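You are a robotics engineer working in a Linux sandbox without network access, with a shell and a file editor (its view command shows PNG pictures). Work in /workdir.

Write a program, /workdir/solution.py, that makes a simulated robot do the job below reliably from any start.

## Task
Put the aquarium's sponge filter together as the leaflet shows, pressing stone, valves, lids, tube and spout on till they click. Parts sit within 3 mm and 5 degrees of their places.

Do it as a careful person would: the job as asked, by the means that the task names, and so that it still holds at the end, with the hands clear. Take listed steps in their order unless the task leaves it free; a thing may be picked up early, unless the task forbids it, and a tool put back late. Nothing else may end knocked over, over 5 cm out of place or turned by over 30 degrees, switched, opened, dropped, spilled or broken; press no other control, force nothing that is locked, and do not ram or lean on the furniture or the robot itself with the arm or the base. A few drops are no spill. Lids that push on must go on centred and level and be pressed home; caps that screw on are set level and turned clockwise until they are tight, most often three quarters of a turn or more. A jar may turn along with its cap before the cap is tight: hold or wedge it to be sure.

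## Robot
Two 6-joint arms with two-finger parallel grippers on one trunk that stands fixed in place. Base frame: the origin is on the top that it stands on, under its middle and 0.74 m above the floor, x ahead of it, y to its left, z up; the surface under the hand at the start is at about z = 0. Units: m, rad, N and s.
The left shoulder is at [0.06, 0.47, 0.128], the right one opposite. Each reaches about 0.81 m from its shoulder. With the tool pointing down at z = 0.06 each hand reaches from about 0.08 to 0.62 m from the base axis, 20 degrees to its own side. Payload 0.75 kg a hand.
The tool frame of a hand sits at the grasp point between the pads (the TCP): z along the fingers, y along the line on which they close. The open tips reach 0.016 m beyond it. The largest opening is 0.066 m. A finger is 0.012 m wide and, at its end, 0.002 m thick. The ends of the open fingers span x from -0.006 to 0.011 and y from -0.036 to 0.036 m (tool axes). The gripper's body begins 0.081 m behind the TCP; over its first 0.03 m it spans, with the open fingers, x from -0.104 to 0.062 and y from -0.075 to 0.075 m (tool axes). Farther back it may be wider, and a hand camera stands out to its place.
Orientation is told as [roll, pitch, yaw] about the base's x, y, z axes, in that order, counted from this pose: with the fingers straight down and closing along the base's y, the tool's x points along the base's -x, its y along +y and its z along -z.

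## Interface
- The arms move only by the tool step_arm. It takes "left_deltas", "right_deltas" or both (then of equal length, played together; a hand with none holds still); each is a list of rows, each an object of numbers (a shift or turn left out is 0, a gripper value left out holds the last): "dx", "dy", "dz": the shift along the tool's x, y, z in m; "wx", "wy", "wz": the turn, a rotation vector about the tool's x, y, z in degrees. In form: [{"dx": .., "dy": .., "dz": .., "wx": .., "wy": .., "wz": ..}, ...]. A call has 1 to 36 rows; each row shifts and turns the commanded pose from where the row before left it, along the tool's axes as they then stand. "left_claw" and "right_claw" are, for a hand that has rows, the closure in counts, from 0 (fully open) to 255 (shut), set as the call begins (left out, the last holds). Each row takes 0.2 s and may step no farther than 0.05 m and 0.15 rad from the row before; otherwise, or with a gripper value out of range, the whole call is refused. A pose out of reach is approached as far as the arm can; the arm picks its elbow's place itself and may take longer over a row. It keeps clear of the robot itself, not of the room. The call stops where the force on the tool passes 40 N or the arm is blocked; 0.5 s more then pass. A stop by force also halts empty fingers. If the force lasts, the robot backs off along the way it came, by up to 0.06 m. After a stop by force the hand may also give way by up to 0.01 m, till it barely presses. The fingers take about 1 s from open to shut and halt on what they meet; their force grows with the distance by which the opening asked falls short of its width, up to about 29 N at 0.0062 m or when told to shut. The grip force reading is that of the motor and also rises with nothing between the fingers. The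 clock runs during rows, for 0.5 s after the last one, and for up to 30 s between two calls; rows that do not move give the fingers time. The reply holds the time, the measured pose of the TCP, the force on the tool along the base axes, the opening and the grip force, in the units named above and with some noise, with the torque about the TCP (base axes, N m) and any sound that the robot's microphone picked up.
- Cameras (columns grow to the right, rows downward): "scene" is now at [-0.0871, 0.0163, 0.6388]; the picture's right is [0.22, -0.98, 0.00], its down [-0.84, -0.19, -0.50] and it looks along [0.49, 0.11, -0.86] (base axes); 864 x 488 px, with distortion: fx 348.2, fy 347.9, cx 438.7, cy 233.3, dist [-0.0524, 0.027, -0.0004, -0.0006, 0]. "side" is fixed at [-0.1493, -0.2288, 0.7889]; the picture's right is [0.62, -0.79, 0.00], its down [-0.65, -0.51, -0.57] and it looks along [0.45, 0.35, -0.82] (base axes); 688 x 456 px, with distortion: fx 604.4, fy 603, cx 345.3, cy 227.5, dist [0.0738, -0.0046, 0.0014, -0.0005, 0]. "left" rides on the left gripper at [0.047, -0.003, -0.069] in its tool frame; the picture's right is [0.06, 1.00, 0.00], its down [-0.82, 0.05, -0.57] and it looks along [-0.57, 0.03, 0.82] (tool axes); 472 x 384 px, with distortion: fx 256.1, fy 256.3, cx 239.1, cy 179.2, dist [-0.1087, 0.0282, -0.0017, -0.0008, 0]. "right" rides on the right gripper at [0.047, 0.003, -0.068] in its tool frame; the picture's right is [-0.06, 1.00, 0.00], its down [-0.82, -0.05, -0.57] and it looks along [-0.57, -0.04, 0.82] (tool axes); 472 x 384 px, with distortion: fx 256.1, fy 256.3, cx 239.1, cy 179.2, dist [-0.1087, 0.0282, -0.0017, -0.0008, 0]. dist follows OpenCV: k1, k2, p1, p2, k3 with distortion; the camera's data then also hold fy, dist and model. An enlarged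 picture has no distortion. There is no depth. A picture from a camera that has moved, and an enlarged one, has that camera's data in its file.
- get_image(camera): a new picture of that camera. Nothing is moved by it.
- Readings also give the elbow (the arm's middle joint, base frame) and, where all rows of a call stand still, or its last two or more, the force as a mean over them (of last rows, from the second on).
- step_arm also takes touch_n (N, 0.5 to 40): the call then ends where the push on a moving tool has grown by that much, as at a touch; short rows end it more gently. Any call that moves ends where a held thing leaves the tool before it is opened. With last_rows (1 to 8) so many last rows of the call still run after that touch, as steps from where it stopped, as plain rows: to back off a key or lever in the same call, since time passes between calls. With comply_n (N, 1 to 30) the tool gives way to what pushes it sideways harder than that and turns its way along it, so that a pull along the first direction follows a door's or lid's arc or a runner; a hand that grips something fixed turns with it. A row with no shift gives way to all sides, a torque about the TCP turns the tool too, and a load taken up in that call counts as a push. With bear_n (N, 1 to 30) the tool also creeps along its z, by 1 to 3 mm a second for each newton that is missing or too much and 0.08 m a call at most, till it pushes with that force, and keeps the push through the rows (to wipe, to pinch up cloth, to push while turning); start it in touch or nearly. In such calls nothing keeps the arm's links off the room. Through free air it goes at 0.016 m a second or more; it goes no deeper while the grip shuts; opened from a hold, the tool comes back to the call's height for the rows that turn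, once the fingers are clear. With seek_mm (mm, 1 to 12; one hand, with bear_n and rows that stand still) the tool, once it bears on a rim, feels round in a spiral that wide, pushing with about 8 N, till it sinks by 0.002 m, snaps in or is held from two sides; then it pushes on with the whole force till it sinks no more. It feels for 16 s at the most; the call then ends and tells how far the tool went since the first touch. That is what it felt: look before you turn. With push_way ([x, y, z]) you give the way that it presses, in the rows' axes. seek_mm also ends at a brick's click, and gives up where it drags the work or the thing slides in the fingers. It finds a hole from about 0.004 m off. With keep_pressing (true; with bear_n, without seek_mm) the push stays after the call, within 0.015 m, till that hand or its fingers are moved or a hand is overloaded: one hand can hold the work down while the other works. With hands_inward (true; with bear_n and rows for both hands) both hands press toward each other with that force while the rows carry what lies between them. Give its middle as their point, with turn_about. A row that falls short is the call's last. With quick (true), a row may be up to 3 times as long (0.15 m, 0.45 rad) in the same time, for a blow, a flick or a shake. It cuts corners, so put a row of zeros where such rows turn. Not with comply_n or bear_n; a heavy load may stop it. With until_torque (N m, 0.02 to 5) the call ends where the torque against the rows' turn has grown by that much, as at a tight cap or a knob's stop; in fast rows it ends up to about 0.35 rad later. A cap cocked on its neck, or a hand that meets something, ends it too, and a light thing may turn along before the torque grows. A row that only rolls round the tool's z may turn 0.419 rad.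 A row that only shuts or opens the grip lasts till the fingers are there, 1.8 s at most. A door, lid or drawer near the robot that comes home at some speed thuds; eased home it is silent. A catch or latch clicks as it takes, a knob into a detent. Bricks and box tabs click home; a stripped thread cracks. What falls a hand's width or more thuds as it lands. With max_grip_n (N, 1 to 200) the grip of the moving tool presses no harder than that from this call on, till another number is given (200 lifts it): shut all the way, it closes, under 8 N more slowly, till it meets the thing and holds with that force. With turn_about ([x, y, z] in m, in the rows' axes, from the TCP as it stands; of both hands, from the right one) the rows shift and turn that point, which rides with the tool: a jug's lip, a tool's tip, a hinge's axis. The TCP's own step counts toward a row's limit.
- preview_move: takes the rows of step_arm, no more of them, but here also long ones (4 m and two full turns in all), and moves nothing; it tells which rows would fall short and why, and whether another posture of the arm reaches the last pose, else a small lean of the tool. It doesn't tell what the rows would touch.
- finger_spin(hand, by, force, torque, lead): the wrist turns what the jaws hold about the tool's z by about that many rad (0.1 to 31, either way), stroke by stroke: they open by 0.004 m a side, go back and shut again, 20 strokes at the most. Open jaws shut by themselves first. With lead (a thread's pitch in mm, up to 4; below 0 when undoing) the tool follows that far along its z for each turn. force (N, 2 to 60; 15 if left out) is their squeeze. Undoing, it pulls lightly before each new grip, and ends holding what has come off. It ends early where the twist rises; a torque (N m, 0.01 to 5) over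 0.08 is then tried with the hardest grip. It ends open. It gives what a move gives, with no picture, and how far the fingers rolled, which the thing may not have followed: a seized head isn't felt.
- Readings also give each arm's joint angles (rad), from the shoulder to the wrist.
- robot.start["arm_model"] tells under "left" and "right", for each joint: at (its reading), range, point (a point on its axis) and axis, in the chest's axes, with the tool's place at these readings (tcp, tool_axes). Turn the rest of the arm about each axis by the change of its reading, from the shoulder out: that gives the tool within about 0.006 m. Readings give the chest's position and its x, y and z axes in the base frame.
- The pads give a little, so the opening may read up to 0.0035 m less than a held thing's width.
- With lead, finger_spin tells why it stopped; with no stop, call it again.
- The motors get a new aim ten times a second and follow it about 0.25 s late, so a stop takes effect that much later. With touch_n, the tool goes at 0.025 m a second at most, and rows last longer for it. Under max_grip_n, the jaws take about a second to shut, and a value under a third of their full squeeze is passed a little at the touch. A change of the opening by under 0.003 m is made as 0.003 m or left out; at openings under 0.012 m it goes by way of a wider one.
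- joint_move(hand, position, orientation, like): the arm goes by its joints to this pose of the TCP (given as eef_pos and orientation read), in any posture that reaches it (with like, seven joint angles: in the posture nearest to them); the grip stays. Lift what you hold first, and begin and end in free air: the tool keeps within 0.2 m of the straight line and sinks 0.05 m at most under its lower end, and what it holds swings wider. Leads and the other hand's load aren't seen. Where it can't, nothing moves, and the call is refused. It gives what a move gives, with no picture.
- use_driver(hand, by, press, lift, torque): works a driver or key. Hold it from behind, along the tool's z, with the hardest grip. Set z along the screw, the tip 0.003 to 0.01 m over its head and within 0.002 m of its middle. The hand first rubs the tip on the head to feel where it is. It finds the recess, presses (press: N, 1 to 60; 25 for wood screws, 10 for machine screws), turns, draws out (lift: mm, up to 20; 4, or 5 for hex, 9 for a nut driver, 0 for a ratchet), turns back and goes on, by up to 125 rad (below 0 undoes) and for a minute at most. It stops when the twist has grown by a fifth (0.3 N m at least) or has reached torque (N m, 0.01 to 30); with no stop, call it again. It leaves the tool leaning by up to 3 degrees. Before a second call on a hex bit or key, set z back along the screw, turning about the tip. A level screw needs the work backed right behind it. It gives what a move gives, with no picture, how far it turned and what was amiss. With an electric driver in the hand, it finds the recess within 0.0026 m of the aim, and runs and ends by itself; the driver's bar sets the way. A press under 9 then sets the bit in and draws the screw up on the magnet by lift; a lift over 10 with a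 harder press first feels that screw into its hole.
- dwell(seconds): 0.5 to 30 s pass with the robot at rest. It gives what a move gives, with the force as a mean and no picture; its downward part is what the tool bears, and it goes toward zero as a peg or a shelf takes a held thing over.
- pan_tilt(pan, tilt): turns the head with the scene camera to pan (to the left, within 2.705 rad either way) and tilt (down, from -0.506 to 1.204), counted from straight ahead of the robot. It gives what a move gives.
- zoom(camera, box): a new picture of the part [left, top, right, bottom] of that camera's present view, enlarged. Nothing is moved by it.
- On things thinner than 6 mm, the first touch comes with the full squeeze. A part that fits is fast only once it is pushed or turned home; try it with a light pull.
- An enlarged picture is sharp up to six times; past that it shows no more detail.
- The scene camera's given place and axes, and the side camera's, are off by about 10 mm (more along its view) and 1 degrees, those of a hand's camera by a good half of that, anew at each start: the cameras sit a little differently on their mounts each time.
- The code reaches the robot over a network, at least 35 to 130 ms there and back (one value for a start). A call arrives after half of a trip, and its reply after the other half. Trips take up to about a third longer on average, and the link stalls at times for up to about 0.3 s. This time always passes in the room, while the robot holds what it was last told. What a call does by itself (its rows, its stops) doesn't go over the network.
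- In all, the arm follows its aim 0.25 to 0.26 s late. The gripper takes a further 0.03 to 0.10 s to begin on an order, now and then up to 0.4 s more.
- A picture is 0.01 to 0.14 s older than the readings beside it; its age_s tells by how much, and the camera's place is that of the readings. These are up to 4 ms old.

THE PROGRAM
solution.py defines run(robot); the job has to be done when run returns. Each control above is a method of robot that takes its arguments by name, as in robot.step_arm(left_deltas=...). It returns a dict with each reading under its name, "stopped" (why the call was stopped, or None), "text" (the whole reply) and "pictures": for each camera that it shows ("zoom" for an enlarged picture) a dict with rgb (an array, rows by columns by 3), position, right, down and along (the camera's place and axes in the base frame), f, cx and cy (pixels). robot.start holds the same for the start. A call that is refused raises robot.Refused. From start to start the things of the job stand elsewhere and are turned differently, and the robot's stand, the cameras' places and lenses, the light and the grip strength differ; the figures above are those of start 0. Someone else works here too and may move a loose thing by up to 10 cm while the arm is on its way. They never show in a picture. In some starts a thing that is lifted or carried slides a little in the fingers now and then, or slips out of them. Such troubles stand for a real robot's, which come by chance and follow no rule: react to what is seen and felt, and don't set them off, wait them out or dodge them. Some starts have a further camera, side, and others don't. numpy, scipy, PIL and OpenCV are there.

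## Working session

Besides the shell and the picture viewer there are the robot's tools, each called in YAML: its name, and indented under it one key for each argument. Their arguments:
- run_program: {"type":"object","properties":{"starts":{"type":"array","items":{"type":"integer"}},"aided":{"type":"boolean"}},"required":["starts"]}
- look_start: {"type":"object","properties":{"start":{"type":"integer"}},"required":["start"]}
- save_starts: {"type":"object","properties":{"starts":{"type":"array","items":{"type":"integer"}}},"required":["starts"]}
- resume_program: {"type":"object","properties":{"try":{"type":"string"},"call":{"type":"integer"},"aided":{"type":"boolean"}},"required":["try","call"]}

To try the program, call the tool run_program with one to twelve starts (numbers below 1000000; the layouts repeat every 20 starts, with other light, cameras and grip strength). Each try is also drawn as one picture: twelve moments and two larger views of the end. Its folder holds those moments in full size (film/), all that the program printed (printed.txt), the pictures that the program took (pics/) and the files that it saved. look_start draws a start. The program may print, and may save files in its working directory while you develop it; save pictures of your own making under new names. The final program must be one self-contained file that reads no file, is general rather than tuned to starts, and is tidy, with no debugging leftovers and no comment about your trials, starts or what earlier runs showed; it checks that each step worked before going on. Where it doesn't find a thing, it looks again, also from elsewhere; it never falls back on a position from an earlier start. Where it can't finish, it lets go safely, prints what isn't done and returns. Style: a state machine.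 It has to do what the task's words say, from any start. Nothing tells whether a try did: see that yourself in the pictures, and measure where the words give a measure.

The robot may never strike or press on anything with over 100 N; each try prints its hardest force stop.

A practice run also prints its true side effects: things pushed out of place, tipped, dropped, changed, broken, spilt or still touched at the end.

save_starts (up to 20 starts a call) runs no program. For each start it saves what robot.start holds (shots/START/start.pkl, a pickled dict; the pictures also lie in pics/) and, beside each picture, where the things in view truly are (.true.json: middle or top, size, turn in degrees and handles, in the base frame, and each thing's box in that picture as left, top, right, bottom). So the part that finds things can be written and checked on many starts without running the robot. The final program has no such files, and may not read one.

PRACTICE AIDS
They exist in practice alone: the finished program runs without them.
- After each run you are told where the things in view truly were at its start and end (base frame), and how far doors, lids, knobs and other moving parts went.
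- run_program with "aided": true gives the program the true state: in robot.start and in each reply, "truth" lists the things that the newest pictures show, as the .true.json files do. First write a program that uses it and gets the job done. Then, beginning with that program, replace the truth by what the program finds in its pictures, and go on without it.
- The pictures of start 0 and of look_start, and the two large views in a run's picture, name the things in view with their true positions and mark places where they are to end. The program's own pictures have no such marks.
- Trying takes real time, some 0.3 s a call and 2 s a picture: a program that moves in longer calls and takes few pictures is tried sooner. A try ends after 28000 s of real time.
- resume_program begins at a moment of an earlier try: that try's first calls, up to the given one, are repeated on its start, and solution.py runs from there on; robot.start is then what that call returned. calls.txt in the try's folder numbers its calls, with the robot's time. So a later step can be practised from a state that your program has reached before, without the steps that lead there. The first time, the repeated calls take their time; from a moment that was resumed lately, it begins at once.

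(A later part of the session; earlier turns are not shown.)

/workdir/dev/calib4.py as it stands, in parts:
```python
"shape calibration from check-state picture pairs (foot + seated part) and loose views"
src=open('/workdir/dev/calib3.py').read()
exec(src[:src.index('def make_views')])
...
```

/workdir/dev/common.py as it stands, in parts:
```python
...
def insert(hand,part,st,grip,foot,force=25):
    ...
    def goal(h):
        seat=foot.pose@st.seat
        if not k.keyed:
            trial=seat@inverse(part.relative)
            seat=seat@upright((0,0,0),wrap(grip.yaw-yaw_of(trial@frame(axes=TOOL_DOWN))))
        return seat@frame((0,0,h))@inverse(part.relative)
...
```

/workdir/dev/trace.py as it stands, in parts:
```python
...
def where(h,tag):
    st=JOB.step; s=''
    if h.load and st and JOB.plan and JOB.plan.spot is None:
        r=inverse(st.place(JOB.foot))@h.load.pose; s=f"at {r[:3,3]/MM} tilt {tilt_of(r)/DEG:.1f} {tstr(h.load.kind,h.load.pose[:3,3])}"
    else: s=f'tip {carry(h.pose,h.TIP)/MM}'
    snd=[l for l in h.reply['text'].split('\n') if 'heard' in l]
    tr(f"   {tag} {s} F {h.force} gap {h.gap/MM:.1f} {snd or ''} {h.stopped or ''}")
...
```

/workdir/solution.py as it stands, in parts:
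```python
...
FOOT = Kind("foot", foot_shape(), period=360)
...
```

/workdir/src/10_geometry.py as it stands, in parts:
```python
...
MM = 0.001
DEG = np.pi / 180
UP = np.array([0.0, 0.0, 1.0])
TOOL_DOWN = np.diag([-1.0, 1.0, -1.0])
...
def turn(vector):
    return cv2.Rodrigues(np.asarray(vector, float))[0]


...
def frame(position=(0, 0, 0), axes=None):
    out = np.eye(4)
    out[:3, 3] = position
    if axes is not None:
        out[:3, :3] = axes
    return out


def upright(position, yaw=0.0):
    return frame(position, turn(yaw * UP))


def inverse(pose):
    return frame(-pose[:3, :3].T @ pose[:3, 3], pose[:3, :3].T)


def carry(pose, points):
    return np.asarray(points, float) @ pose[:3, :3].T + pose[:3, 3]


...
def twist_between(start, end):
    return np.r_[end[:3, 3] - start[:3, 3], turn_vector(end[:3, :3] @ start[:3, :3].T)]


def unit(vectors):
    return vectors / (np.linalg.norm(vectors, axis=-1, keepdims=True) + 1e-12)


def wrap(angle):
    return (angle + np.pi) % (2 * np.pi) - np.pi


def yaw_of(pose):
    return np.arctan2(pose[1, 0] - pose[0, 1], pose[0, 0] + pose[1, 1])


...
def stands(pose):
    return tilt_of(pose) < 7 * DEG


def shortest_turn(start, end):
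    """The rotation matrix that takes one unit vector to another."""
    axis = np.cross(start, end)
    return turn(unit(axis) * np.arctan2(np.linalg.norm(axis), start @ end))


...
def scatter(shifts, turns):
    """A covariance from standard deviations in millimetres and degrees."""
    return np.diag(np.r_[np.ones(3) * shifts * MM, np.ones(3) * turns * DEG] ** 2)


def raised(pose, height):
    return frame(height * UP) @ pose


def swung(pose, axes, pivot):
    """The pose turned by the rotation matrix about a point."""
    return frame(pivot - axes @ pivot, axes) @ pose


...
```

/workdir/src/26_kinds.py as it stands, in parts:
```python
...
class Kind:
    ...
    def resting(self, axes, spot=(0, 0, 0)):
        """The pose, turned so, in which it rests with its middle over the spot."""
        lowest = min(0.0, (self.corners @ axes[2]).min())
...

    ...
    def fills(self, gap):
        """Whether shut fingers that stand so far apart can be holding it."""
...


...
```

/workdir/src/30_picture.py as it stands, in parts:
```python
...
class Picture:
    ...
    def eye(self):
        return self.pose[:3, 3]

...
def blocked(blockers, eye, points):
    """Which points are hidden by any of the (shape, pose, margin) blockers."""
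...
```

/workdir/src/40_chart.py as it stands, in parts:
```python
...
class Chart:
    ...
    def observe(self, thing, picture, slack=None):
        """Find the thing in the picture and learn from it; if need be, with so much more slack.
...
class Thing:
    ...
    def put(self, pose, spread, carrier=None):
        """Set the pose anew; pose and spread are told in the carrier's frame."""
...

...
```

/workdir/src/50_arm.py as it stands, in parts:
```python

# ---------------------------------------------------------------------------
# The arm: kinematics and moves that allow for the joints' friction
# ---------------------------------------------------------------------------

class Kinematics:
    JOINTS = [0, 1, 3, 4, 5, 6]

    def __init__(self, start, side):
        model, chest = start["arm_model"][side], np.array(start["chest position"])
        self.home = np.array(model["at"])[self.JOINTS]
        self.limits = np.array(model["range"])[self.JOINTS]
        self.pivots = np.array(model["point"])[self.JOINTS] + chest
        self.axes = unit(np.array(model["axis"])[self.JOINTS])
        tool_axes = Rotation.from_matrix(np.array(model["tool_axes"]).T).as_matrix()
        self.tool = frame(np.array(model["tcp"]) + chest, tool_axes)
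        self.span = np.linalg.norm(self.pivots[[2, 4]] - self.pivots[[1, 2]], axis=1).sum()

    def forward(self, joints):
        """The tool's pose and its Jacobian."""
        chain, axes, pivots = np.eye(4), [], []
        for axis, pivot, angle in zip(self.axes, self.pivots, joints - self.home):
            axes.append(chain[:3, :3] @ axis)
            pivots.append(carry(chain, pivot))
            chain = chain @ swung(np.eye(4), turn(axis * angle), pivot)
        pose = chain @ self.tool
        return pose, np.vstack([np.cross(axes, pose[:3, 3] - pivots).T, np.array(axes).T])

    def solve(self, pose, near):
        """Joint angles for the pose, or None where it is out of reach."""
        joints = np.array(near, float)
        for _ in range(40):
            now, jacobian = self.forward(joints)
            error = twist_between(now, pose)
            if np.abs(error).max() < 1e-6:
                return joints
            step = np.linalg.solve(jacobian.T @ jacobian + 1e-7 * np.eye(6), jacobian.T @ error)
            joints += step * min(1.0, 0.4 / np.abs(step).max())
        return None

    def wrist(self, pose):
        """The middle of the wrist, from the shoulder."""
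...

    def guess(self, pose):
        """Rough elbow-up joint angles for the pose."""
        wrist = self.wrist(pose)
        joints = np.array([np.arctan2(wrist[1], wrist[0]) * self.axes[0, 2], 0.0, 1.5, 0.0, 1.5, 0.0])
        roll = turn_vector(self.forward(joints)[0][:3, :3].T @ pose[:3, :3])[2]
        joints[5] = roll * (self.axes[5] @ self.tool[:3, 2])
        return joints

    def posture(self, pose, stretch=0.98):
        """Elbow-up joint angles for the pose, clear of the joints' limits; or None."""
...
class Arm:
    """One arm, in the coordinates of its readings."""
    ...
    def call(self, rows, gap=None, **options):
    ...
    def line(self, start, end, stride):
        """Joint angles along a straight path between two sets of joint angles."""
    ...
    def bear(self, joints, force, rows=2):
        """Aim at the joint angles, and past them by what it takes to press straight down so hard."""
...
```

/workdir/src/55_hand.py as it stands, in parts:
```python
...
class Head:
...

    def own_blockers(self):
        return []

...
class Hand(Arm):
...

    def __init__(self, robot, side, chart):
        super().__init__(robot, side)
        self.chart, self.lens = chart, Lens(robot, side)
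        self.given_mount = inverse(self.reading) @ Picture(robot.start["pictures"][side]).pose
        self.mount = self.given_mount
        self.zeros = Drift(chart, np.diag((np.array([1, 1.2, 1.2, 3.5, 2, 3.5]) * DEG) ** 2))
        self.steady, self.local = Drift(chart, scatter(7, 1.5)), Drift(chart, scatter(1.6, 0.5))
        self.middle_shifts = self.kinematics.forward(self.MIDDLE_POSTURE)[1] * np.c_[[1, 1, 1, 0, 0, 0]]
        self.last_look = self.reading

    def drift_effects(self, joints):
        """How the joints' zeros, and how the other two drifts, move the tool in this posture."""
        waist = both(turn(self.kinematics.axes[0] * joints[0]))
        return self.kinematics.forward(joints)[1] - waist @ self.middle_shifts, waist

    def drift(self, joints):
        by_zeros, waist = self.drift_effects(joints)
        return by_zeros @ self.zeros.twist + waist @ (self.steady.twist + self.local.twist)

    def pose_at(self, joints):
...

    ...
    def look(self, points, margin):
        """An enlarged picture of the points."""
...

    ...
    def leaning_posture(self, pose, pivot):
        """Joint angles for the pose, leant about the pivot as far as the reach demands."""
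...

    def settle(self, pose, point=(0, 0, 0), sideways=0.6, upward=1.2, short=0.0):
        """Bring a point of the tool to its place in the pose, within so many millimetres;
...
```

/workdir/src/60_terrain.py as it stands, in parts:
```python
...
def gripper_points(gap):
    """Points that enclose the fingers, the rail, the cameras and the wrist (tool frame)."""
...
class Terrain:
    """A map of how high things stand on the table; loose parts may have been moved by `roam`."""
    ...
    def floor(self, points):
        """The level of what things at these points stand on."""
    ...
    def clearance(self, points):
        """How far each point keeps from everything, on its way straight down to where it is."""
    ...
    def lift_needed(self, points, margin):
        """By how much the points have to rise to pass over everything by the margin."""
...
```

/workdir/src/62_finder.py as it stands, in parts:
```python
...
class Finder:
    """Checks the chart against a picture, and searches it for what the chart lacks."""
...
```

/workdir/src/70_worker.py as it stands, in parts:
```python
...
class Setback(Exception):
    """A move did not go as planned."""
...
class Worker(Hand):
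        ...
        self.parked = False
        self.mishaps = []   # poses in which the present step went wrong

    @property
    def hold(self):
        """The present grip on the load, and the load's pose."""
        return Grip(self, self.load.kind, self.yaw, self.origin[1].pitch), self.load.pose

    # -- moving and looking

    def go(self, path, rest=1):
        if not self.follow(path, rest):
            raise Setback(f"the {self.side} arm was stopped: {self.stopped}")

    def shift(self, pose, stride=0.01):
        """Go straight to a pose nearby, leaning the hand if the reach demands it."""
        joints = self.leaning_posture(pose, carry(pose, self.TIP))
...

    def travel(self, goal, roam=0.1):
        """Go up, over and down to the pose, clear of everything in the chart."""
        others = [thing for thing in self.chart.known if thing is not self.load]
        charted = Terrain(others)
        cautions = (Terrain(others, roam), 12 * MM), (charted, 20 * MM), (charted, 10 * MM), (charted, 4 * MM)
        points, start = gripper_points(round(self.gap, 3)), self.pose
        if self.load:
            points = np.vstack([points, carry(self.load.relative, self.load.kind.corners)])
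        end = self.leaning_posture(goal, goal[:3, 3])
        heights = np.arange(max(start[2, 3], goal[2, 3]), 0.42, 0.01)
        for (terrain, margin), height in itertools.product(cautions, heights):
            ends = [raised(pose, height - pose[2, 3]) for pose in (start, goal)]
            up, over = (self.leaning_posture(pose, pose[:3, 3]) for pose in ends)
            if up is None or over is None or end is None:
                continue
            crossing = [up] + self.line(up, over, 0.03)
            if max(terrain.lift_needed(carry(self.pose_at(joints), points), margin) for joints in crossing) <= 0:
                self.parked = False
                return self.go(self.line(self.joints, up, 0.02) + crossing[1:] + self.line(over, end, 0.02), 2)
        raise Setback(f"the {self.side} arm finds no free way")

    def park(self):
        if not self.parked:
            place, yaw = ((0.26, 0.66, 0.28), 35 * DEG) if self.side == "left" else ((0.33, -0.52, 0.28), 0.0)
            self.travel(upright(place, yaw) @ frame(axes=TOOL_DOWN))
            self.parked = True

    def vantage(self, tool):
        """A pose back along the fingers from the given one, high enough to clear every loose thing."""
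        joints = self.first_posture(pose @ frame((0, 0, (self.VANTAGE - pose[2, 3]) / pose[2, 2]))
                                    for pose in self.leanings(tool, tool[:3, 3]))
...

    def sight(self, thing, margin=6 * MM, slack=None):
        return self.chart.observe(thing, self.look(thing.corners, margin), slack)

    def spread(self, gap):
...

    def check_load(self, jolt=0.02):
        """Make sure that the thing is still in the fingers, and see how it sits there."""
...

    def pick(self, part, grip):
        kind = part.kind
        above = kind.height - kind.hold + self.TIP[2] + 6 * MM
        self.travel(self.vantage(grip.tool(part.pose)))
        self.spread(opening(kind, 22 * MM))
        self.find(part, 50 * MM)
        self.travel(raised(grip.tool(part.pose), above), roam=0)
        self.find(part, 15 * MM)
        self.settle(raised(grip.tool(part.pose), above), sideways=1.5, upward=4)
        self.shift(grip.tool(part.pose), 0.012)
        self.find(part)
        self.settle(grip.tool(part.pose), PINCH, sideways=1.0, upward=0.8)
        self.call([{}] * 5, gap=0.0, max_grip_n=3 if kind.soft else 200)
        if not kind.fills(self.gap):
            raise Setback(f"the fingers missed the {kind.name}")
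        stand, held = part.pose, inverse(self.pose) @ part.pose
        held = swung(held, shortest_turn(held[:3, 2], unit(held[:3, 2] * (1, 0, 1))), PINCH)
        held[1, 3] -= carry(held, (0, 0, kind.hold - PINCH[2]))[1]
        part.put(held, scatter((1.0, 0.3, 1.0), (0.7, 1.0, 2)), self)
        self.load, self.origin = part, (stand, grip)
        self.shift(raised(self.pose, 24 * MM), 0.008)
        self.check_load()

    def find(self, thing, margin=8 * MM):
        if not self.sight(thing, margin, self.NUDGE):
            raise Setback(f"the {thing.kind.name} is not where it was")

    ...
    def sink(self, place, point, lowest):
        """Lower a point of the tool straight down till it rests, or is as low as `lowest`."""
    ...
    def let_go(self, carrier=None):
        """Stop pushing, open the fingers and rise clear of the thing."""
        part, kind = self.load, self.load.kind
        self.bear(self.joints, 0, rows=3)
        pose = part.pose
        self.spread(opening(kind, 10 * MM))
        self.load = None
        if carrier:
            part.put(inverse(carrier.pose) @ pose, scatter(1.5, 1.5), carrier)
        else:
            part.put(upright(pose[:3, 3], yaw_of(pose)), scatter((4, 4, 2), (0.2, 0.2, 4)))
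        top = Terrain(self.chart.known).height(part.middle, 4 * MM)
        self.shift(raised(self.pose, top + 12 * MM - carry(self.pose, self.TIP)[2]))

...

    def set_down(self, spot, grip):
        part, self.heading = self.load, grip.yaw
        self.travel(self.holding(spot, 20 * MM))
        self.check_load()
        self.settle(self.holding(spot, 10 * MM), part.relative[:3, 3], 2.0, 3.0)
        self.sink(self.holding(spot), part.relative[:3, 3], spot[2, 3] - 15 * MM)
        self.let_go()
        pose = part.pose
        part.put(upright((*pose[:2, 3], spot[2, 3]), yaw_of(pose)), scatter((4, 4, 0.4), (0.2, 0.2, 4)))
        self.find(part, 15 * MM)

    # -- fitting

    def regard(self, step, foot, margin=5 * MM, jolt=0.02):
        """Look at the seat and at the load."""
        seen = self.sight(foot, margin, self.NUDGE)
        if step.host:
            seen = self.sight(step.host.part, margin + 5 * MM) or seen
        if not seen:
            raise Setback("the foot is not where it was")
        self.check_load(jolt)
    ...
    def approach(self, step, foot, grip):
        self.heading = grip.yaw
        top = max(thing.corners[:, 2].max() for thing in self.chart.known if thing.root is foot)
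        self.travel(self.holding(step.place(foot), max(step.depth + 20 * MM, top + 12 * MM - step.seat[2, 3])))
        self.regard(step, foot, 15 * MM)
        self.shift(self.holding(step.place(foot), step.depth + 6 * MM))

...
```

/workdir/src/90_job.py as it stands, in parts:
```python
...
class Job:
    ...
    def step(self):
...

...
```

View /tmp/m.png

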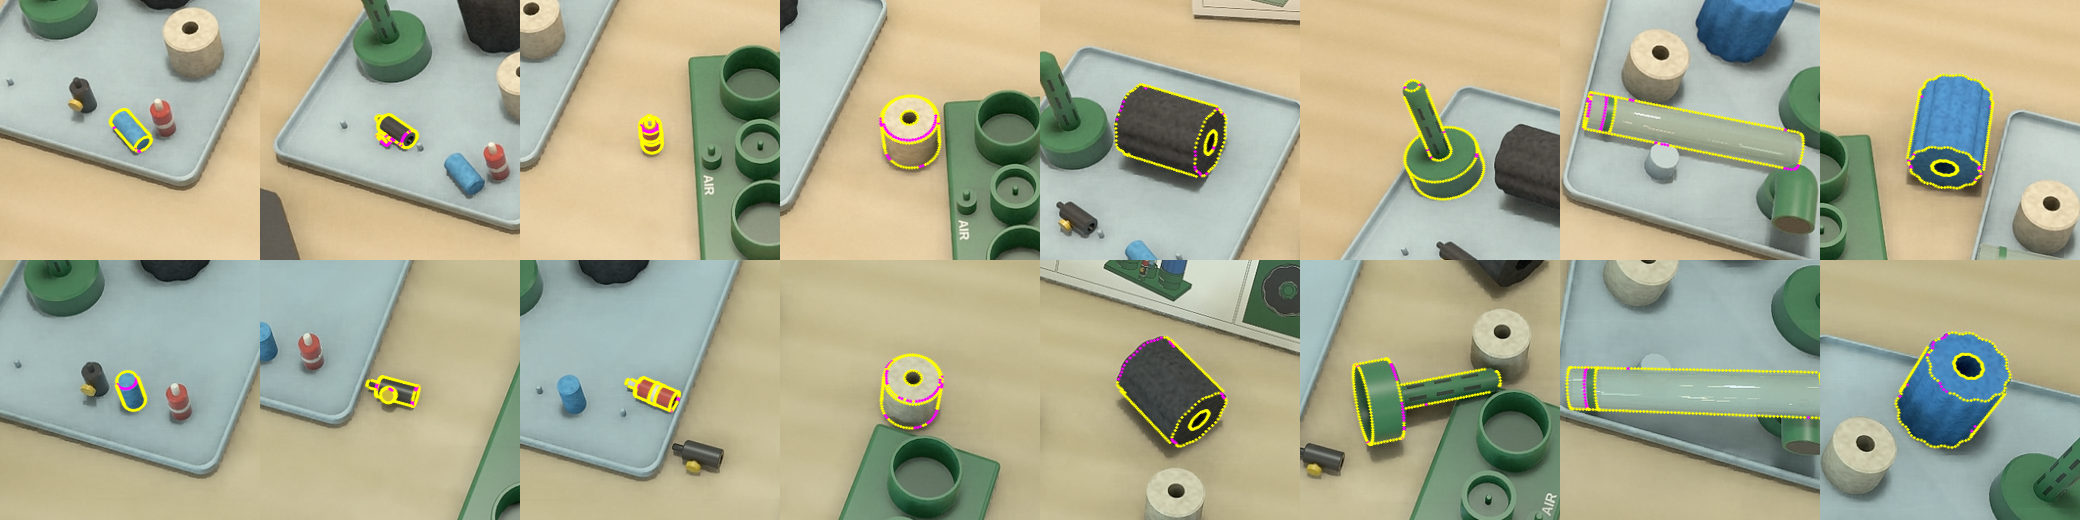

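```bash
cd /workdir; python3 - <<'E'
import sys; sys.path.insert(0,'/workdir/dev'); from sub import sub
open('src/65_plan.py','w').write('''

# ---------------------------------------------------------------------------
# Choosing grips
# ---------------------------------------------------------------------------

PINCH = np.array([3.0, 0.0, 10.0]) * MM   # where the pads meet a thing, tool frame
FINGERTIPS = np.array([(-1.0, 0.0, 16.0), (9.0, 0.0, 16.0)]) * MM
YAWS = np.arange(-180, 180, 15) * DEG


class Grip:
    """A way to hold a thing: the hand's heading and lean, by how much its fingers open beyond the
    thing's width (mm), and for a fallen thing the point at which they meet it."""

    def __init__(self, hand, kind, yaw, pitch=0.0, room=22, pinch=None):
        self.hand, self.kind, self.yaw, self.pitch, self.fallen_pinch = hand, kind, yaw, pitch, pinch
        self.pinch, self.width = (kind.pinch, kind.width) if pinch is None else (pinch, kind.lying.width)
        self.axes = turn(yaw * UP) @ turn((0, -pitch, 0)) @ TOOL_DOWN
        self.gap, self.score = self.opening(room), 0.0

    def opening(self, room):
        return round(min(self.width + room * MM, Arm.WIDEST), 3)

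    def turned(self, yaw, pitch):
        return Grip(self.hand, self.kind, yaw, pitch, 14, self.fallen_pinch)

    def tool(self, pose, height=0.0):
        """The tool's pose so high over the thing, with the fingertips off the ground."""
        tool = frame(carry(pose, self.pinch), self.axes) @ frame(-PINCH)
        sunk = carry(pose, self.kind.corners)[:, 2].min() + 1 * MM - carry(tool, FINGERTIPS)[:, 2].min()
        return raised(tool, max(sunk, 0.0) + height)

    def pitch_for(self, pose, tilt=0.0):
        """The lean at which the thing, taken from this pose, has that tilt toward the hand."""
        toward = -pose[:2, 2] @ (np.cos(self.yaw), np.sin(self.yaw))
        return wrap(self.pitch - np.arctan2(toward, pose[2, 2]) + tilt)

    def crowding(self, pose, terrain):
        """A penalty for little room round the gripper; infinite where there is none."""
        own = gripper_points(self.gap)
        points = carry(self.tool(pose), own)
        room = terrain.clearance(points)
        room = np.where(own[:, 2] < -30 * MM, np.minimum(room, points[:, 2]), room) / MM
        tight = (1 - room / 20) ** 4
        return 10 * tight.max() + 0.15 * tight.sum() if room.min() >= 0 else np.inf

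    def rate(self, pose, terrain, rise):
        """Score the grip on a thing in this pose. False where it lacks reach or room."""
        hand, tool, crowding = self.hand, self.tool(pose), self.crowding(pose, terrain)
        joints = hand.posture(tool) if crowding < np.inf else None
        if joints is None or hand.posture(raised(tool, rise)) is None:
            return False
        reach = np.linalg.norm(hand.kinematics.wrist(raised(tool, 0.05))) / hand.kinematics.span
        rolled = max(0, abs(joints[5]) - 2.6) * 5 + 0.15 * abs(joints[5])
        hidden = hidden_share(self.kind, pose, carry(tool, hand.mount[:3, 3]), terrain.things)
        mishaps = sum(np.linalg.norm(twist_between(tool, mishap) / (0.12, 0.12, 1, 2, 2, 0.5)) < 1
                      for mishap in hand.mishaps)
        self.score = -(crowding + 40 * max(0, reach - 0.92) + rolled + 3 * abs(self.pitch) + 5 * hidden + 3 * mishaps)
        return terrain.lift_needed(hand.forearm(joints), 8 * MM) <= 0


def hidden_share(kind, pose, eye, things):
    """How much of the ground round a thing's near side other things hide from the eye."""
    toward = unit((eye - pose[:3, 3]) * (1, 1, 0))
    ring = [turn(angle * UP) @ toward * (kind.radius + 3 * MM) for angle in np.linspace(-1.5, 1.5, 9)]
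    near = [(thing.kind.shape, thing.pose, 0.0) for thing in things
            if thing.kind is not FOOT and np.linalg.norm(thing.middle[:2] - eye[:2]) < 0.1]
    return blocked(near, eye, pose[:3, 3] + ring + 15 * MM * UP).mean()


def ranked(options):
    return sorted(filter(None, options), key=lambda option: -option.score)


def best(options):
    return next(iter(ranked(options)), None)


class Plan:
    """The grip that takes a part, and the grip that leaves it: on its seat, or in a pose on the
    table (`spot`) from which it can be taken better."""

    def __init__(self, part, take, leave, spot=None):
        self.part, self.take, self.leave, self.spot = part, take, leave, spot
        self.score = take.score + leave.score


class Planner:
    """Finds the best next move to bring one loose part to its seat."""

    def __init__(self, hands, things, part, step, seat):
        self.hands, self.part, self.kind, self.seat = hands, part, part.kind, seat
        self.terrain, self.bare = Terrain([thing for thing in things if thing is not part]), Terrain([])
        self.seatings = {hand: self.grips(hand, seat, room=10, rise=step.depth + 12 * MM) for hand in hands}

    def grips(self, hand, pose, pitch=0.0, room=22, rise=20 * MM):
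        """The workable grips on a standing part, the best first. One that has to point has two at most."""
        facing = self.kind.facing
        yaws = YAWS if facing is None else yaw_of(pose) + facing * DEG + np.array([0, np.pi])
        grips = (Grip(hand, self.kind, yaw, pitch, room) for yaw in yaws)
        return ranked(grip for grip in grips if grip.rate(pose, self.terrain, rise))

    def seat_with(self, take, pose):
        """The best plan that seats the part, taken so from this pose; or None."""
        if take.pitch or take.fallen_pinch is not None:
            return None
        plans = [Plan(self.part, take, seating) for seating in self.seatings[take.hand]]
        if self.kind.facing is not None:
            heading = take.yaw - yaw_of(pose)
            plans = [plan for plan in plans if np.cos(plan.leave.yaw - yaw_of(self.seat) - heading) > 0]
            for plan in plans:
                plan.score -= 1.0 - np.cos(heading - self.kind.facing * DEG)
        return best(plans)

    def direct(self, pose):
        """The best plan that seats the part from this pose in one go, or None."""
        return best(self.seat_with(take, pose) for hand in self.hands if self.seatings[hand] and stands(pose)
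                    for take in self.grips(hand, pose)[:2])

    def spots(self, giver):
        """Level, open places that the giver and a hand that can seat the part both reach."""
        takers = [hand for hand in self.hands if self.seatings[hand]] or [giver]
        ground = np.array(list(itertools.product(np.arange(0.10, 0.42, 0.01), np.arange(-0.3, 0.45, 0.01), [0.0])))
        cost = np.zeros(len(ground))
        for hands in ([giver], takers):
            reach = np.min([np.linalg.norm((ground - hand.kinematics.pivots[0])[:, :2], axis=1) for hand in hands], 0)
            cost += np.maximum(0, reach - 0.5) * 60 + np.maximum(0, 0.25 - reach) * 60
        for margin, level, penalty in ((10 * MM, 0, 100), (20 * MM, 0, 1), (50 * MM, 30 * MM, 1),
                                       (80 * MM, 90 * MM, 1.5), (110 * MM, 120 * MM, 0.5)):
            cost += penalty * (self.terrain.height(ground, margin + self.kind.radius) > level)
        cost += 3 * np.linalg.norm(ground - self.seat[:3, 3], axis=1)
        cost += 60 * np.maximum(0, 0.19 - np.linalg.norm(ground, axis=1))
        cost += 100 * (self.terrain.floor(ground) > 0)
        chosen = []
        for index in np.argsort(cost):
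            apart = 0.025 if len(chosen) < 8 else 0.07
            if cost[index] < 100 and len(chosen) < 16 and all(
                    np.linalg.norm(ground[index] - other) > apart for other in chosen):
                chosen.append(ground[index])
        return chosen

    def rests(self, take, pose, tilt=0.0):
        """For each open spot, the plans that put the part, taken so, down there with that tilt."""
        pitch = min(take.pitch_for(pose, tilt), take.pitch_for(pose, -tilt), key=abs)
        for spot in self.spots(take.hand):
            plans = []
            for leave in (take.turned(yaw, pitch) for yaw in YAWS[::2]):
                axes = leave.axes @ take.axes.T @ pose[:3, :3]
                rest = self.kind.resting(axes if tilt else turn(yaw_of(axes) * UP), spot)
                corners = carry(rest, self.kind.corners)
                free = not (self.terrain.height(corners, 8 * MM) > corners[:, 2]).any()
                if free and leave.rate(rest, self.terrain, 0.02 + 0.1 * abs(pitch)):
                    plans.append(Plan(self.part, take, leave, rest))
            yield ranked(plans)

    def stand_with(self, take, pose, detour=None):
        """The best plan that stands the part, taken so, where a direct plan can take it; or None.
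        With a penalty for the `detour`, other places will do too."""
        plans = []
        for options in self.rests(take, pose):
            for plan in options[:1 if self.kind.facing is None else 3]:
                onward = self.direct(plan.spot)
                if onward or detour is not None:
                    plan.score += onward.take.score if onward else -detour
                    plans.append(plan)
        return best(plans)

    def lay_with(self, take, pose):
        """The best plan that lays the part, taken so, where it can be raised; or None."""
        plans = []
        options = ranked(plan for plans in self.rests(take, pose, self.kind.lying.tilt) for plan in plans)
        for plan in options[::len(options) // 40 + 1]:
            onward = best(self.lifts(plan.spot, True, self.kind.lying.pinches[:1], [22]))
            if onward:
                plan.score += onward.score
                plans.append(plan)
        return best(plans)

    def lifts(self, pose, raising, pinches, rooms):
        """The workable grips across a fallen part; if `raising`, those that can stand it up."""
        yaws = np.arctan2(pose[1, 2], pose[0, 2]) + np.array([0, np.pi]) if pose[2, 2] > -0.95 else YAWS[::3]
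        pitches = np.arange(-48, 61, 6) * DEG
        for hand, yaw, pitch, pinch, room in itertools.product(self.hands, yaws, pitches, pinches, rooms):
            grip = Grip(hand, self.kind, yaw, pitch, room, pinch)
            end = grip.pitch_for(pose, 0.0 if raising else np.copysign(self.kind.lying.tilt, -grip.pitch_for(pose)))
            if not raising:
                end = min((grip.pitch_for(pose, side * self.kind.lying.tilt) for side in (-1, 1)), key=abs)
            later = grip.turned(0.0, end).crowding(frame((0.4, 0, 0)), self.bare) if raising else 0.0
            if abs(end) < (75 if raising else 50) * DEG and later < np.inf and grip.rate(
                    pose, self.terrain, 0.02 + 0.1 * abs(pitch)):
                grip.score -= later + 3 * abs(end) + (22 - room) / 5 + 20 * np.linalg.norm(pinch - pinches[0])
                yield grip

    def relay(self):
        """The best plan that moves the part nearer to a pose from which it can be seated; or None."""
        pose, plan = self.part.pose, None
        if stands(pose):
            for pitch, giver in itertools.product(np.array([0, 15, 25, 35]) * DEG, self.hands):
                for take in self.grips(giver, pose, pitch)[:1]:
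                    if not plan or plan.score < take.score - 2:
                        plan = best([plan, self.stand_with(take, pose)])
            return plan
        choices = self.kind.lying.pinches, (22, 10)
        plan = best(self.stand_with(take, pose, 6) for take in ranked(self.lifts(pose, True, *choices))[:3])
        if not plan or plan.score < -24:
            plan = best([plan] + [self.lay_with(take, pose) for take in ranked(self.lifts(pose, False, *choices))[:2]])
        return plan
''')
sub('src/65_plan.py','''            end = grip.pitch_for(pose, 0.0 if raising else np.copysign(self.kind.lying.tilt, -grip.pitch_for(pose)))
            if not raising:
                end = min((grip.pitch_for(pose, side * self.kind.lying.tilt) for side in (-1, 1)), key=abs)
''','''            end = grip.pitch_for(pose, 0.0 if raising else self.kind.lying.tilt)
''')
sub('src/65_plan.py','''        pitch = min(take.pitch_for(pose, tilt), take.pitch_for(pose, -tilt), key=abs)
''','''        pitch = take.pitch_for(pose, tilt)
''')
sub('src/65_plan.py','''        """The lean at which the thing, taken from this pose, has that tilt toward the hand."""
        toward = -pose[:2, 2] @ (np.cos(self.yaw), np.sin(self.yaw))
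        return wrap(self.pitch - np.arctan2(toward, pose[2, 2]) + tilt)
''','''        """The least lean at which the thing, taken from this pose, has that tilt."""
        toward = -pose[:2, 2] @ (np.cos(self.yaw), np.sin(self.yaw))
        return min(wrap(self.pitch - np.arctan2(toward, pose[2, 2]) + np.array([tilt, -tilt])), key=abs)
''')

sub('src/50_arm.py','''    def guess(self, pose):''','''    def elbow(self, joints):
        point = self.pivots[2]
        for index in (1, 0):
            swing = turn(self.axes[index] * (joints - self.home)[index])
            point = self.pivots[index] + swing @ (point - self.pivots[index])
        return point

    def guess(self, pose):''')
sub('src/55_hand.py','''    def own_blockers(self):
        return [(finger_shape''','''    def forearm(self, joints):
        """Points along the underside of the forearm."""
        wrist = self.kinematics.wrist(self.pose_at(joints)) + self.kinematics.pivots[1]
        spine = np.linspace(wrist, self.kinematics.elbow(joints), 14)
        aside = 0.03 * unit(np.cross(spine[-1] - wrist, UP))
        return np.vstack([spine - aside, spine, spine + aside]) - 0.04 * UP

    def own_blockers(self):
        return [(finger_shape''')

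s=open('src/70_worker.py').read()
a=s.index('    def __init__(self, robot, side, chart):'); b=s.index('    # -- moving and looking')
s=s[:a]+'''    def __init__(self, robot, side, chart):
        super().__init__(robot, side, chart)
        self.load = None
        self.grip = self.origin = None   # the grip that took the load, and where that stood
        self.picture = None              # the last one taken
        self.heading = 0.0
        self.parked = False
        self.aims = []      # where it went since it was last parked
        self.mishaps = []   # poses at which the present step went wrong

    @property
    def hold(self):
        """The present grip on the load, and the load's pose."""
        pitch = np.arctan2(-self.pose[2, 0], -self.pose[2, 2])
        square = self.grip.fallen_pinch is None and not self.grip.pitch
        return self.grip.turned(self.yaw, 0.0 if square else pitch), self.load.pose

'''+s[b:]
a=s.index('    def travel('); b=s.index('    def park(')
s=s[:a]+'''    def travel(self, goal, roam=0.1):
        """Go up, over and down to the pose, clear of everything in the chart."""
        self.aims.append(goal)
        others = [thing for thing in self.chart.known if thing is not self.load]
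        charted = Terrain(others)
        cautions = (Terrain(others, roam), 12 * MM), (charted, 20 * MM), (charted, 10 * MM), (charted, 4 * MM)
        points, end = gripper_points(round(self.gap, 3)), self.leaning_posture(goal, goal[:3, 3])
        if self.load:
            points = np.vstack([points, carry(self.load.relative, self.load.kind.corners)])
        heights = np.arange(max(self.pose[2, 3], goal[2, 3]), 0.42, 0.01) if end is not None else []
        crossing = functools.cache(lambda height, ahead: self.crossing(goal, height, ahead))
        for (terrain, margin), height, ahead in itertools.product(cautions, heights, (-1.0, 0.24)):
            path = crossing(height, ahead)
            bulk = (np.vstack([carry(self.pose_at(joints), points), self.forearm(joints)]) for joints in path)
            if path and all(terrain.lift_needed(part, margin) <= 0 for part in bulk):
                self.parked = False
                return self.go(self.line(self.joints, path[0], 0.02) + path[1:] + self.line(path[-1], end, 0.02), 2)
        raise Setback(f"the {self.side} arm finds no free way")

    def crossing(self, goal, height, ahead):
        """Joint angles along a level way from over the hand to over the goal, which turns the hand
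        no nearer than `ahead` of the robot's mast; none where it is out of reach."""
        start, end = (raised(pose, height - pose[2, 3]) for pose in (self.pose, goal))
        poses = [start, *(frame((ahead - pose[0, 3], 0, 0)) @ pose for pose in (start, end) if pose[0, 3] < ahead), end]
        stations = [self.leaning_posture(pose, pose[:3, 3]) for pose in poses]
        if any(joints is None for joints in stations):
            return []
        return stations[:1] + [joints for leg in zip(stations, stations[1:]) for joints in self.line(*leg, 0.03)]

'''+s[b:]
s=s.replace('''            self.parked = True

''','''            self.parked, self.aims = True, []

''')
s=s.replace('''        return self.chart.observe(thing, self.look(thing.corners, margin), slack)
''','''        self.picture = self.look(thing.corners, margin)
        return self.chart.observe(thing, self.picture, slack)
''')
a=s.index('    def pick('); b=s.index('    def find(')
s=s[:a]+'''    def pick(self, part, grip):
        kind = part.kind
        above = part.corners[:, 2].max() - carry(grip.tool(part.pose), FINGERTIPS)[:, 2].min() + 6 * MM
        self.travel(self.vantage(grip.turned(grip.yaw, np.clip(grip.pitch, 0, 35 * DEG)).tool(part.pose)))
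        self.spread(grip.gap)
        self.find(part, 50 * MM)
        self.travel(grip.tool(part.pose, above), roam=0)
        self.find(part, 15 * MM)
        self.settle(grip.tool(part.pose, above), sideways=1.5, upward=4)
        self.shift(grip.tool(part.pose, 2 * MM), 0.012)
        self.find(part)
        self.settle(grip.tool(part.pose), PINCH, sideways=1.0, upward=0.8)
        self.call([{}] * 5, gap=0.0, max_grip_n=3 if kind.soft else 200)
        if not kind.fills(self.gap):
            raise Setback(f"the fingers missed the {kind.name}")
        self.load, self.grip, self.origin = part, grip, part.pose
        held = inverse(self.pose) @ part.pose
        held = swung(held, shortest_turn(held[:3, 2], unit(held[:3, 2] * (1, 0, 1))), PINCH)
        held[1, 3] -= carry(held, grip.pinch)[1]
        part.put(held, scatter((1.0, 0.3, 1.0), (0.7, 1.0, 2)), self)
        self.shift(raised(self.pose, 24 * MM), 0.008)
        self.check_load()

'''+s[b:]
s=s.replace('''        part, kind = self.load, self.load.kind
        self.bear(self.joints, 0, rows=3)
        pose = part.pose
        self.spread(opening(kind, 10 * MM))
        self.load = None
        if carrier:
            part.put(inverse(carrier.pose) @ pose, scatter(1.5, 1.5), carrier)
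        else:
            part.put(upright(pose[:3, 3], yaw_of(pose)), scatter((4, 4, 2), (0.2, 0.2, 4)))
        top = Terrain(self.chart.known).height(part.middle, 4 * MM)
''','''        self.bear(self.joints, 0, rows=3)
        part, pose = self.load, self.load.pose
        self.spread(self.grip.opening(10))
        self.load = None
        part.put(inverse(carrier.pose) @ pose if carrier else pose, scatter(1.5, 1.5), carrier)
        top = Terrain(self.chart.known).height(part.middle, 4 * MM)
''')
a=s.index('    def set_down('); b=s.index('    # -- fitting')
s=s[:a]+'''    def set_down(self, spot, grip):
        """Put the load down in about this pose, with about this grip."""
        part, kind = self.load, self.load.kind
        middle = carry(spot, kind.middle)

        def tool(height):
            axes = shortest_turn(grip.axes @ part.relative[:3, 2], spot[:3, 2]) @ grip.axes
            return frame(middle + height * UP, axes) @ frame(-carry(part.relative, kind.middle))

        self.travel(tool(20 * MM), roam=0)
        self.check_load()
        self.settle(tool(10 * MM), part.relative[:3, 3], 2.0, 3.0)
        self.sink(tool(0.0), part.relative[:3, 3], spot[2, 3] - 15 * MM)
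        self.let_go()
        axes = shortest_turn(part.pose[:3, 2], spot[:3, 2]) @ part.pose[:3, :3]
        part.put(frame((*part.middle[:2], middle[2]), axes) @ frame(-kind.middle),
                 self.NUDGE if stands(spot) else Finder.FALLEN)
        self.find(part, 15 * MM)

'''+s[b:]
s=s.replace('''        self.spread(opening(kind, 10 * MM))
''','''        self.spread(min(kind.width + 10 * MM, self.WIDEST))
''')
s=s.replace("top + 12 * MM - step.seat[2, 3])))","top + 12 * MM - step.seat[2, 3])), 0)")
open('src/70_worker.py','w').write(s)
E
sed -n '/    def survey/,/    def thread/p' src/90_job.py
```

```text
    def survey(self):
        """Chart the table from the head."""
        for hand in self.hands:
            hand.park()
        Finder(self.chart, self.head.overlook()).update(self.loose)
        return self.search if self.missing - self.written_off else self.choose

    def search(self):
        """Look with the hands, from other sides, for what the head did not find."""
        for side, x, y, heading in self.LOOKOUTS:
            hand = self.hands[side == "right"]
            if not hand.load and self.missing:
                hand.travel(upright((x, y, 0.28), heading * DEG) @ frame(axes=TOOL_DOWN))
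                hand.spread(hand.WIDEST)
                Finder(self.chart, hand.overlook()).update(self.loose)
                hand.park()
        self.written_off = {thing for thing in self.missing if not thing.kind.hold and thing is not self.foot}
        return self.choose

    def choose(self):
        """Plan the next step."""
        step = self.step
        if step is None:
            return self.report
        if not self.foot.known:
            raise Setback("the foot is nowhere to be seen")
        if self.hand and self.hand.load:
            planner, hold = self.planner(self.hand.load), self.hand.hold
            self.plan = (not self.regrip and planner.seat_with(*hold)) or planner.stand_with(*hold)
        else:
            parts = [part for part in self.loose if part.known and part.kind is step.kind]
            planners = [self.planner(part) for part in ([step.part] if step.part in parts else parts)]
            self.plan = (best(planner.direct(planner.part.pose) for planner in planners)
                         or best(planner.relay() for planner in planners))
        if not self.plan:
            raise Setback(f"no way is seen to bring the {step.kind.name}")
        self.hand = self.plan.take.hand
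        return self.fetch

    def fetch(self):
        self.threaded = False
        for hand in self.hands:
            if hand is not self.hand:
                hand.park()
        if not self.hand.load:
            self.hand.pick(self.plan.part, self.plan.take)
            self.regrip = False
        return self.thread if self.plan.spot is None else self.relay

    def relay(self):
        self.hand.set_down(self.plan.spot, self.plan.leave)
        return self.survey

    def thread(self):
```

```bash
cd /workdir; ls; ls src dev bak; wc -l src/*
```

```text
bak
dev
pics
runs
shots
solution.py
src
start0
bak:
src_015
src_017
src_018
src_018pre

dev:
aid.py
an1.py
an2.py
an3.py
an4.py
an5.py
base.py
bench.py
build.py
calib.py
calib2.py
calib3.py
calib4.py
calview.py
common.py
drift2.py
e10.py
e11.py
e5.py
e6.py
e7.py
e8.py
e9.py
exp_drop.py
fallen.py
fit_finger.py
fit_foot.py
fit_parts.py
geom.py
ident.py
ident2.py
io_.py
kin0.py
leaf.py
logw.py
models.py
mont.py
moves.py
near.py
obsview.py
paints.py
plan0.py
plot.py
shapefit.py
squash.py
steps.py
stiff.py
stiff2.py
sub.py
sup.py
surv.py
trace.py

src:
10_geometry.py
20_shape.py
25_parts.py
26_kinds.py
30_picture.py
40_chart.py
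50_arm.py
55_hand.py
60_terrain.py
62_finder.py
65_plan.py
70_worker.py
90_job.py
   112 src/10_geometry.py
   176 src/20_shape.py
   151 src/25_parts.py
   117 src/26_kinds.py
   303 src/30_picture.py
   174 src/40_chart.py
   198 src/50_arm.py
   204 src/55_hand.py
    82 src/60_terrain.py
   107 src/62_finder.py
   206 src/65_plan.py
   309 src/70_worker.py
   197 src/90_job.py
  2336 total
```

```bash
cd /workdir; cat src/90_job.py
```

```text
# ---------------------------------------------------------------------------
# The job, as a state machine: each state returns the next
# ---------------------------------------------------------------------------

class Job:
    SETBACKS = 14
    MISFIT = scatter((1, 1, 6), (2, 2, 12))   # how a part that is not home may sit on its seat
    LOOKOUTS = (("left", 0.28, 0.36, -80), ("right", 0.28, -0.22, 80),
                ("left", 0.24, 0.10, 80), ("right", 0.24, -0.02, -80))   # hand, x, y, heading

    def __init__(self, robot):
        self.chart, self.refusal = Chart(), robot.Refused
        self.head = Head(robot, self.chart)
        self.hands = [Worker(robot, side, self.chart) for side in ("left", "right")]
        self.steps = leaflet()
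        self.foot = Thing(self.chart, FOOT)
        for kind in [LEAFLET, TRAY, TRAY] + sorted((step.kind for step in self.steps), key=lambda kind: -kind.radius):
            Thing(self.chart, kind)
        self.plan = self.hand = None
        self.clicks = self.setbacks = self.pushes = 0
        self.regrip = self.threaded = False
        self.written_off = set()   # scenery that was searched for in vain

    @property
    def step(self):
        return next((step for step in self.steps if not step.done), None)

    @property
    def loose(self):
        return [thing for thing in self.chart.things if not thing.carrier]

    @property
    def missing(self):
        return {thing for thing in self.loose if not thing.known}

    def planner(self, part):
        return Planner(self.hands, self.chart.known, part, self.step, self.step.place(self.foot))

    def run(self):
        state = self.prepare
        while state:
            try:
                state = state()
            except (Setback, self.refusal) as setback:
                print("Setback:", setback)
                self.setbacks += 1
                spare = self.SETBACKS - self.setbacks
                state = self.recover if spare > 0 else self.give_up if spare > -3 else self.report

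    def prepare(self):
        """Clear the head's view, and learn how the cameras sit on the hands."""
        for hand in self.hands:
            calibrated = hand.calibrate()
            hand.park()
            if not calibrated:
                hand.calibrate()
        return self.survey

    def survey(self):
        """Chart the table from the head."""
        for hand in self.hands:
            hand.park()
        Finder(self.chart, self.head.overlook()).update(self.loose)
        return self.search if self.missing - self.written_off else self.choose

    def search(self):
        """Look with the hands, from other sides, for what the head did not find."""
        for side, x, y, heading in self.LOOKOUTS:
            hand = self.hands[side == "right"]
            if not hand.load and self.missing:
                hand.travel(upright((x, y, 0.28), heading * DEG) @ frame(axes=TOOL_DOWN))
                hand.spread(hand.WIDEST)
                Finder(self.chart, hand.overlook()).update(self.loose)
                hand.park()
        self.written_off = {thing for thing in self.missing if not thing.kind.hold and thing is not self.foot}
        return self.choose

    def choose(self):
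        """Plan the next step."""
        step = self.step
        if step is None:
            return self.report
        if not self.foot.known:
            raise Setback("the foot is nowhere to be seen")
        if self.hand and self.hand.load:
            planner, hold = self.planner(self.hand.load), self.hand.hold
            self.plan = (not self.regrip and planner.seat_with(*hold)) or planner.stand_with(*hold)
        else:
            parts = [part for part in self.loose if part.known and part.kind is step.kind]
            planners = [self.planner(part) for part in ([step.part] if step.part in parts else parts)]
            self.plan = (best(planner.direct(planner.part.pose) for planner in planners)
                         or best(planner.relay() for planner in planners))
        if not self.plan:
            raise Setback(f"no way is seen to bring the {step.kind.name}")
        self.hand = self.plan.take.hand
        return self.fetch

    def fetch(self):
        self.threaded = False
        for hand in self.hands:
            if hand is not self.hand:
                hand.park()
        if not self.hand.load:
            self.hand.pick(self.plan.part, self.plan.take)
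            self.regrip = False
        return self.thread if self.plan.spot is None else self.relay

    def relay(self):
        self.hand.set_down(self.plan.spot, self.plan.leave)
        return self.survey

    def thread(self):
        self.hand.approach(self.step, self.foot, self.plan.leave)
        self.clicks, self.pushes, self.regrip = self.hand.clicks, 0, True
        self.hand.thread(self.step, self.foot)
        self.step.part, self.threaded = self.hand.load, True
        return self.press

    def press(self):
        if self.hand.clicks == self.clicks:
            self.hand.press_load(self.step, self.foot)
        return self.release

    def release(self):
        self.hand.let_go(self.foot)
        return self.check

    def check(self):
        """See whether the part is home: by its click, or else by where it sits."""
        step, hand, part = self.step, self.hand, self.step.part
        clicked = hand.clicks > self.clicks
        part.put(step.seated(part), scatter((1, 1, 1.5), (1, 1, 3)), self.foot)
        hand.sight(self.foot, 5 * MM, hand.NUDGE)
        if not hand.sight(part, 12 * MM, self.MISFIT) and not clicked:
            return self.inspect
        return self.judge

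    def inspect(self):
        """Look from the head for a part that the hand does not see on its seat."""
        self.hand.park()
        picture, part = self.head.overlook(), self.step.part
        self.chart.observe(self.foot, picture, self.hand.NUDGE)
        if not self.chart.observe(part, picture, 4 * self.MISFIT):
            part.lose()
            self.step.part = None
            raise Setback(f"the {part.kind.name} is not on its seat")
        return self.judge

    def judge(self):
        """Go on to the next step, press again, or take the part off for a new try."""
        step, part = self.step, self.step.part
        height = part.relative[2, 3] - step.seat[2, 3]
        if self.hand.clicks == self.clicks and (step.clicks or height > 2.5 * MM):
            if self.pushes < 2:
                return self.push
            part.put(part.pose, scatter(1.5, 1.0))
            raise Setback(f"the {step.kind.name} does not go home")
        part.put(step.seated(part), scatter(0.5, (0.4, 0.4, 2)), self.foot)
        step.done, self.hand.mishaps = True, []
        return self.survey

    def push(self):
        self.pushes += 1
        self.hand.press_ledge(self.step, self.foot)
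        return self.check

    def recover(self):
        """After a setback, get clear and look at everything anew."""
        if self.threaded and self.hand.load:
            return self.release
        for hand in self.hands:
            if not hand.parked:
                hand.mishaps.append(hand.pose)
                hand.withdraw()
        return self.check if self.step and self.step.part and self.step.part.carrier is self.foot else self.survey

    def give_up(self):
        """Stand what is still held on a free spot, and get clear."""
        for hand in self.hands:
            if not hand.parked:
                hand.withdraw()
            if hand.load:
                plan = self.planner(hand.load).stand_with(*hand.hold, for_good=True)
                hand.set_down(*((plan.spot, plan.leave) if plan else hand.origin))
            hand.park()
        return self.report

    def report(self):
        for step in self.steps:
            if not step.done:
                print("Not done:", step.kind.name)


def run(robot):
    Job(robot).run()
```

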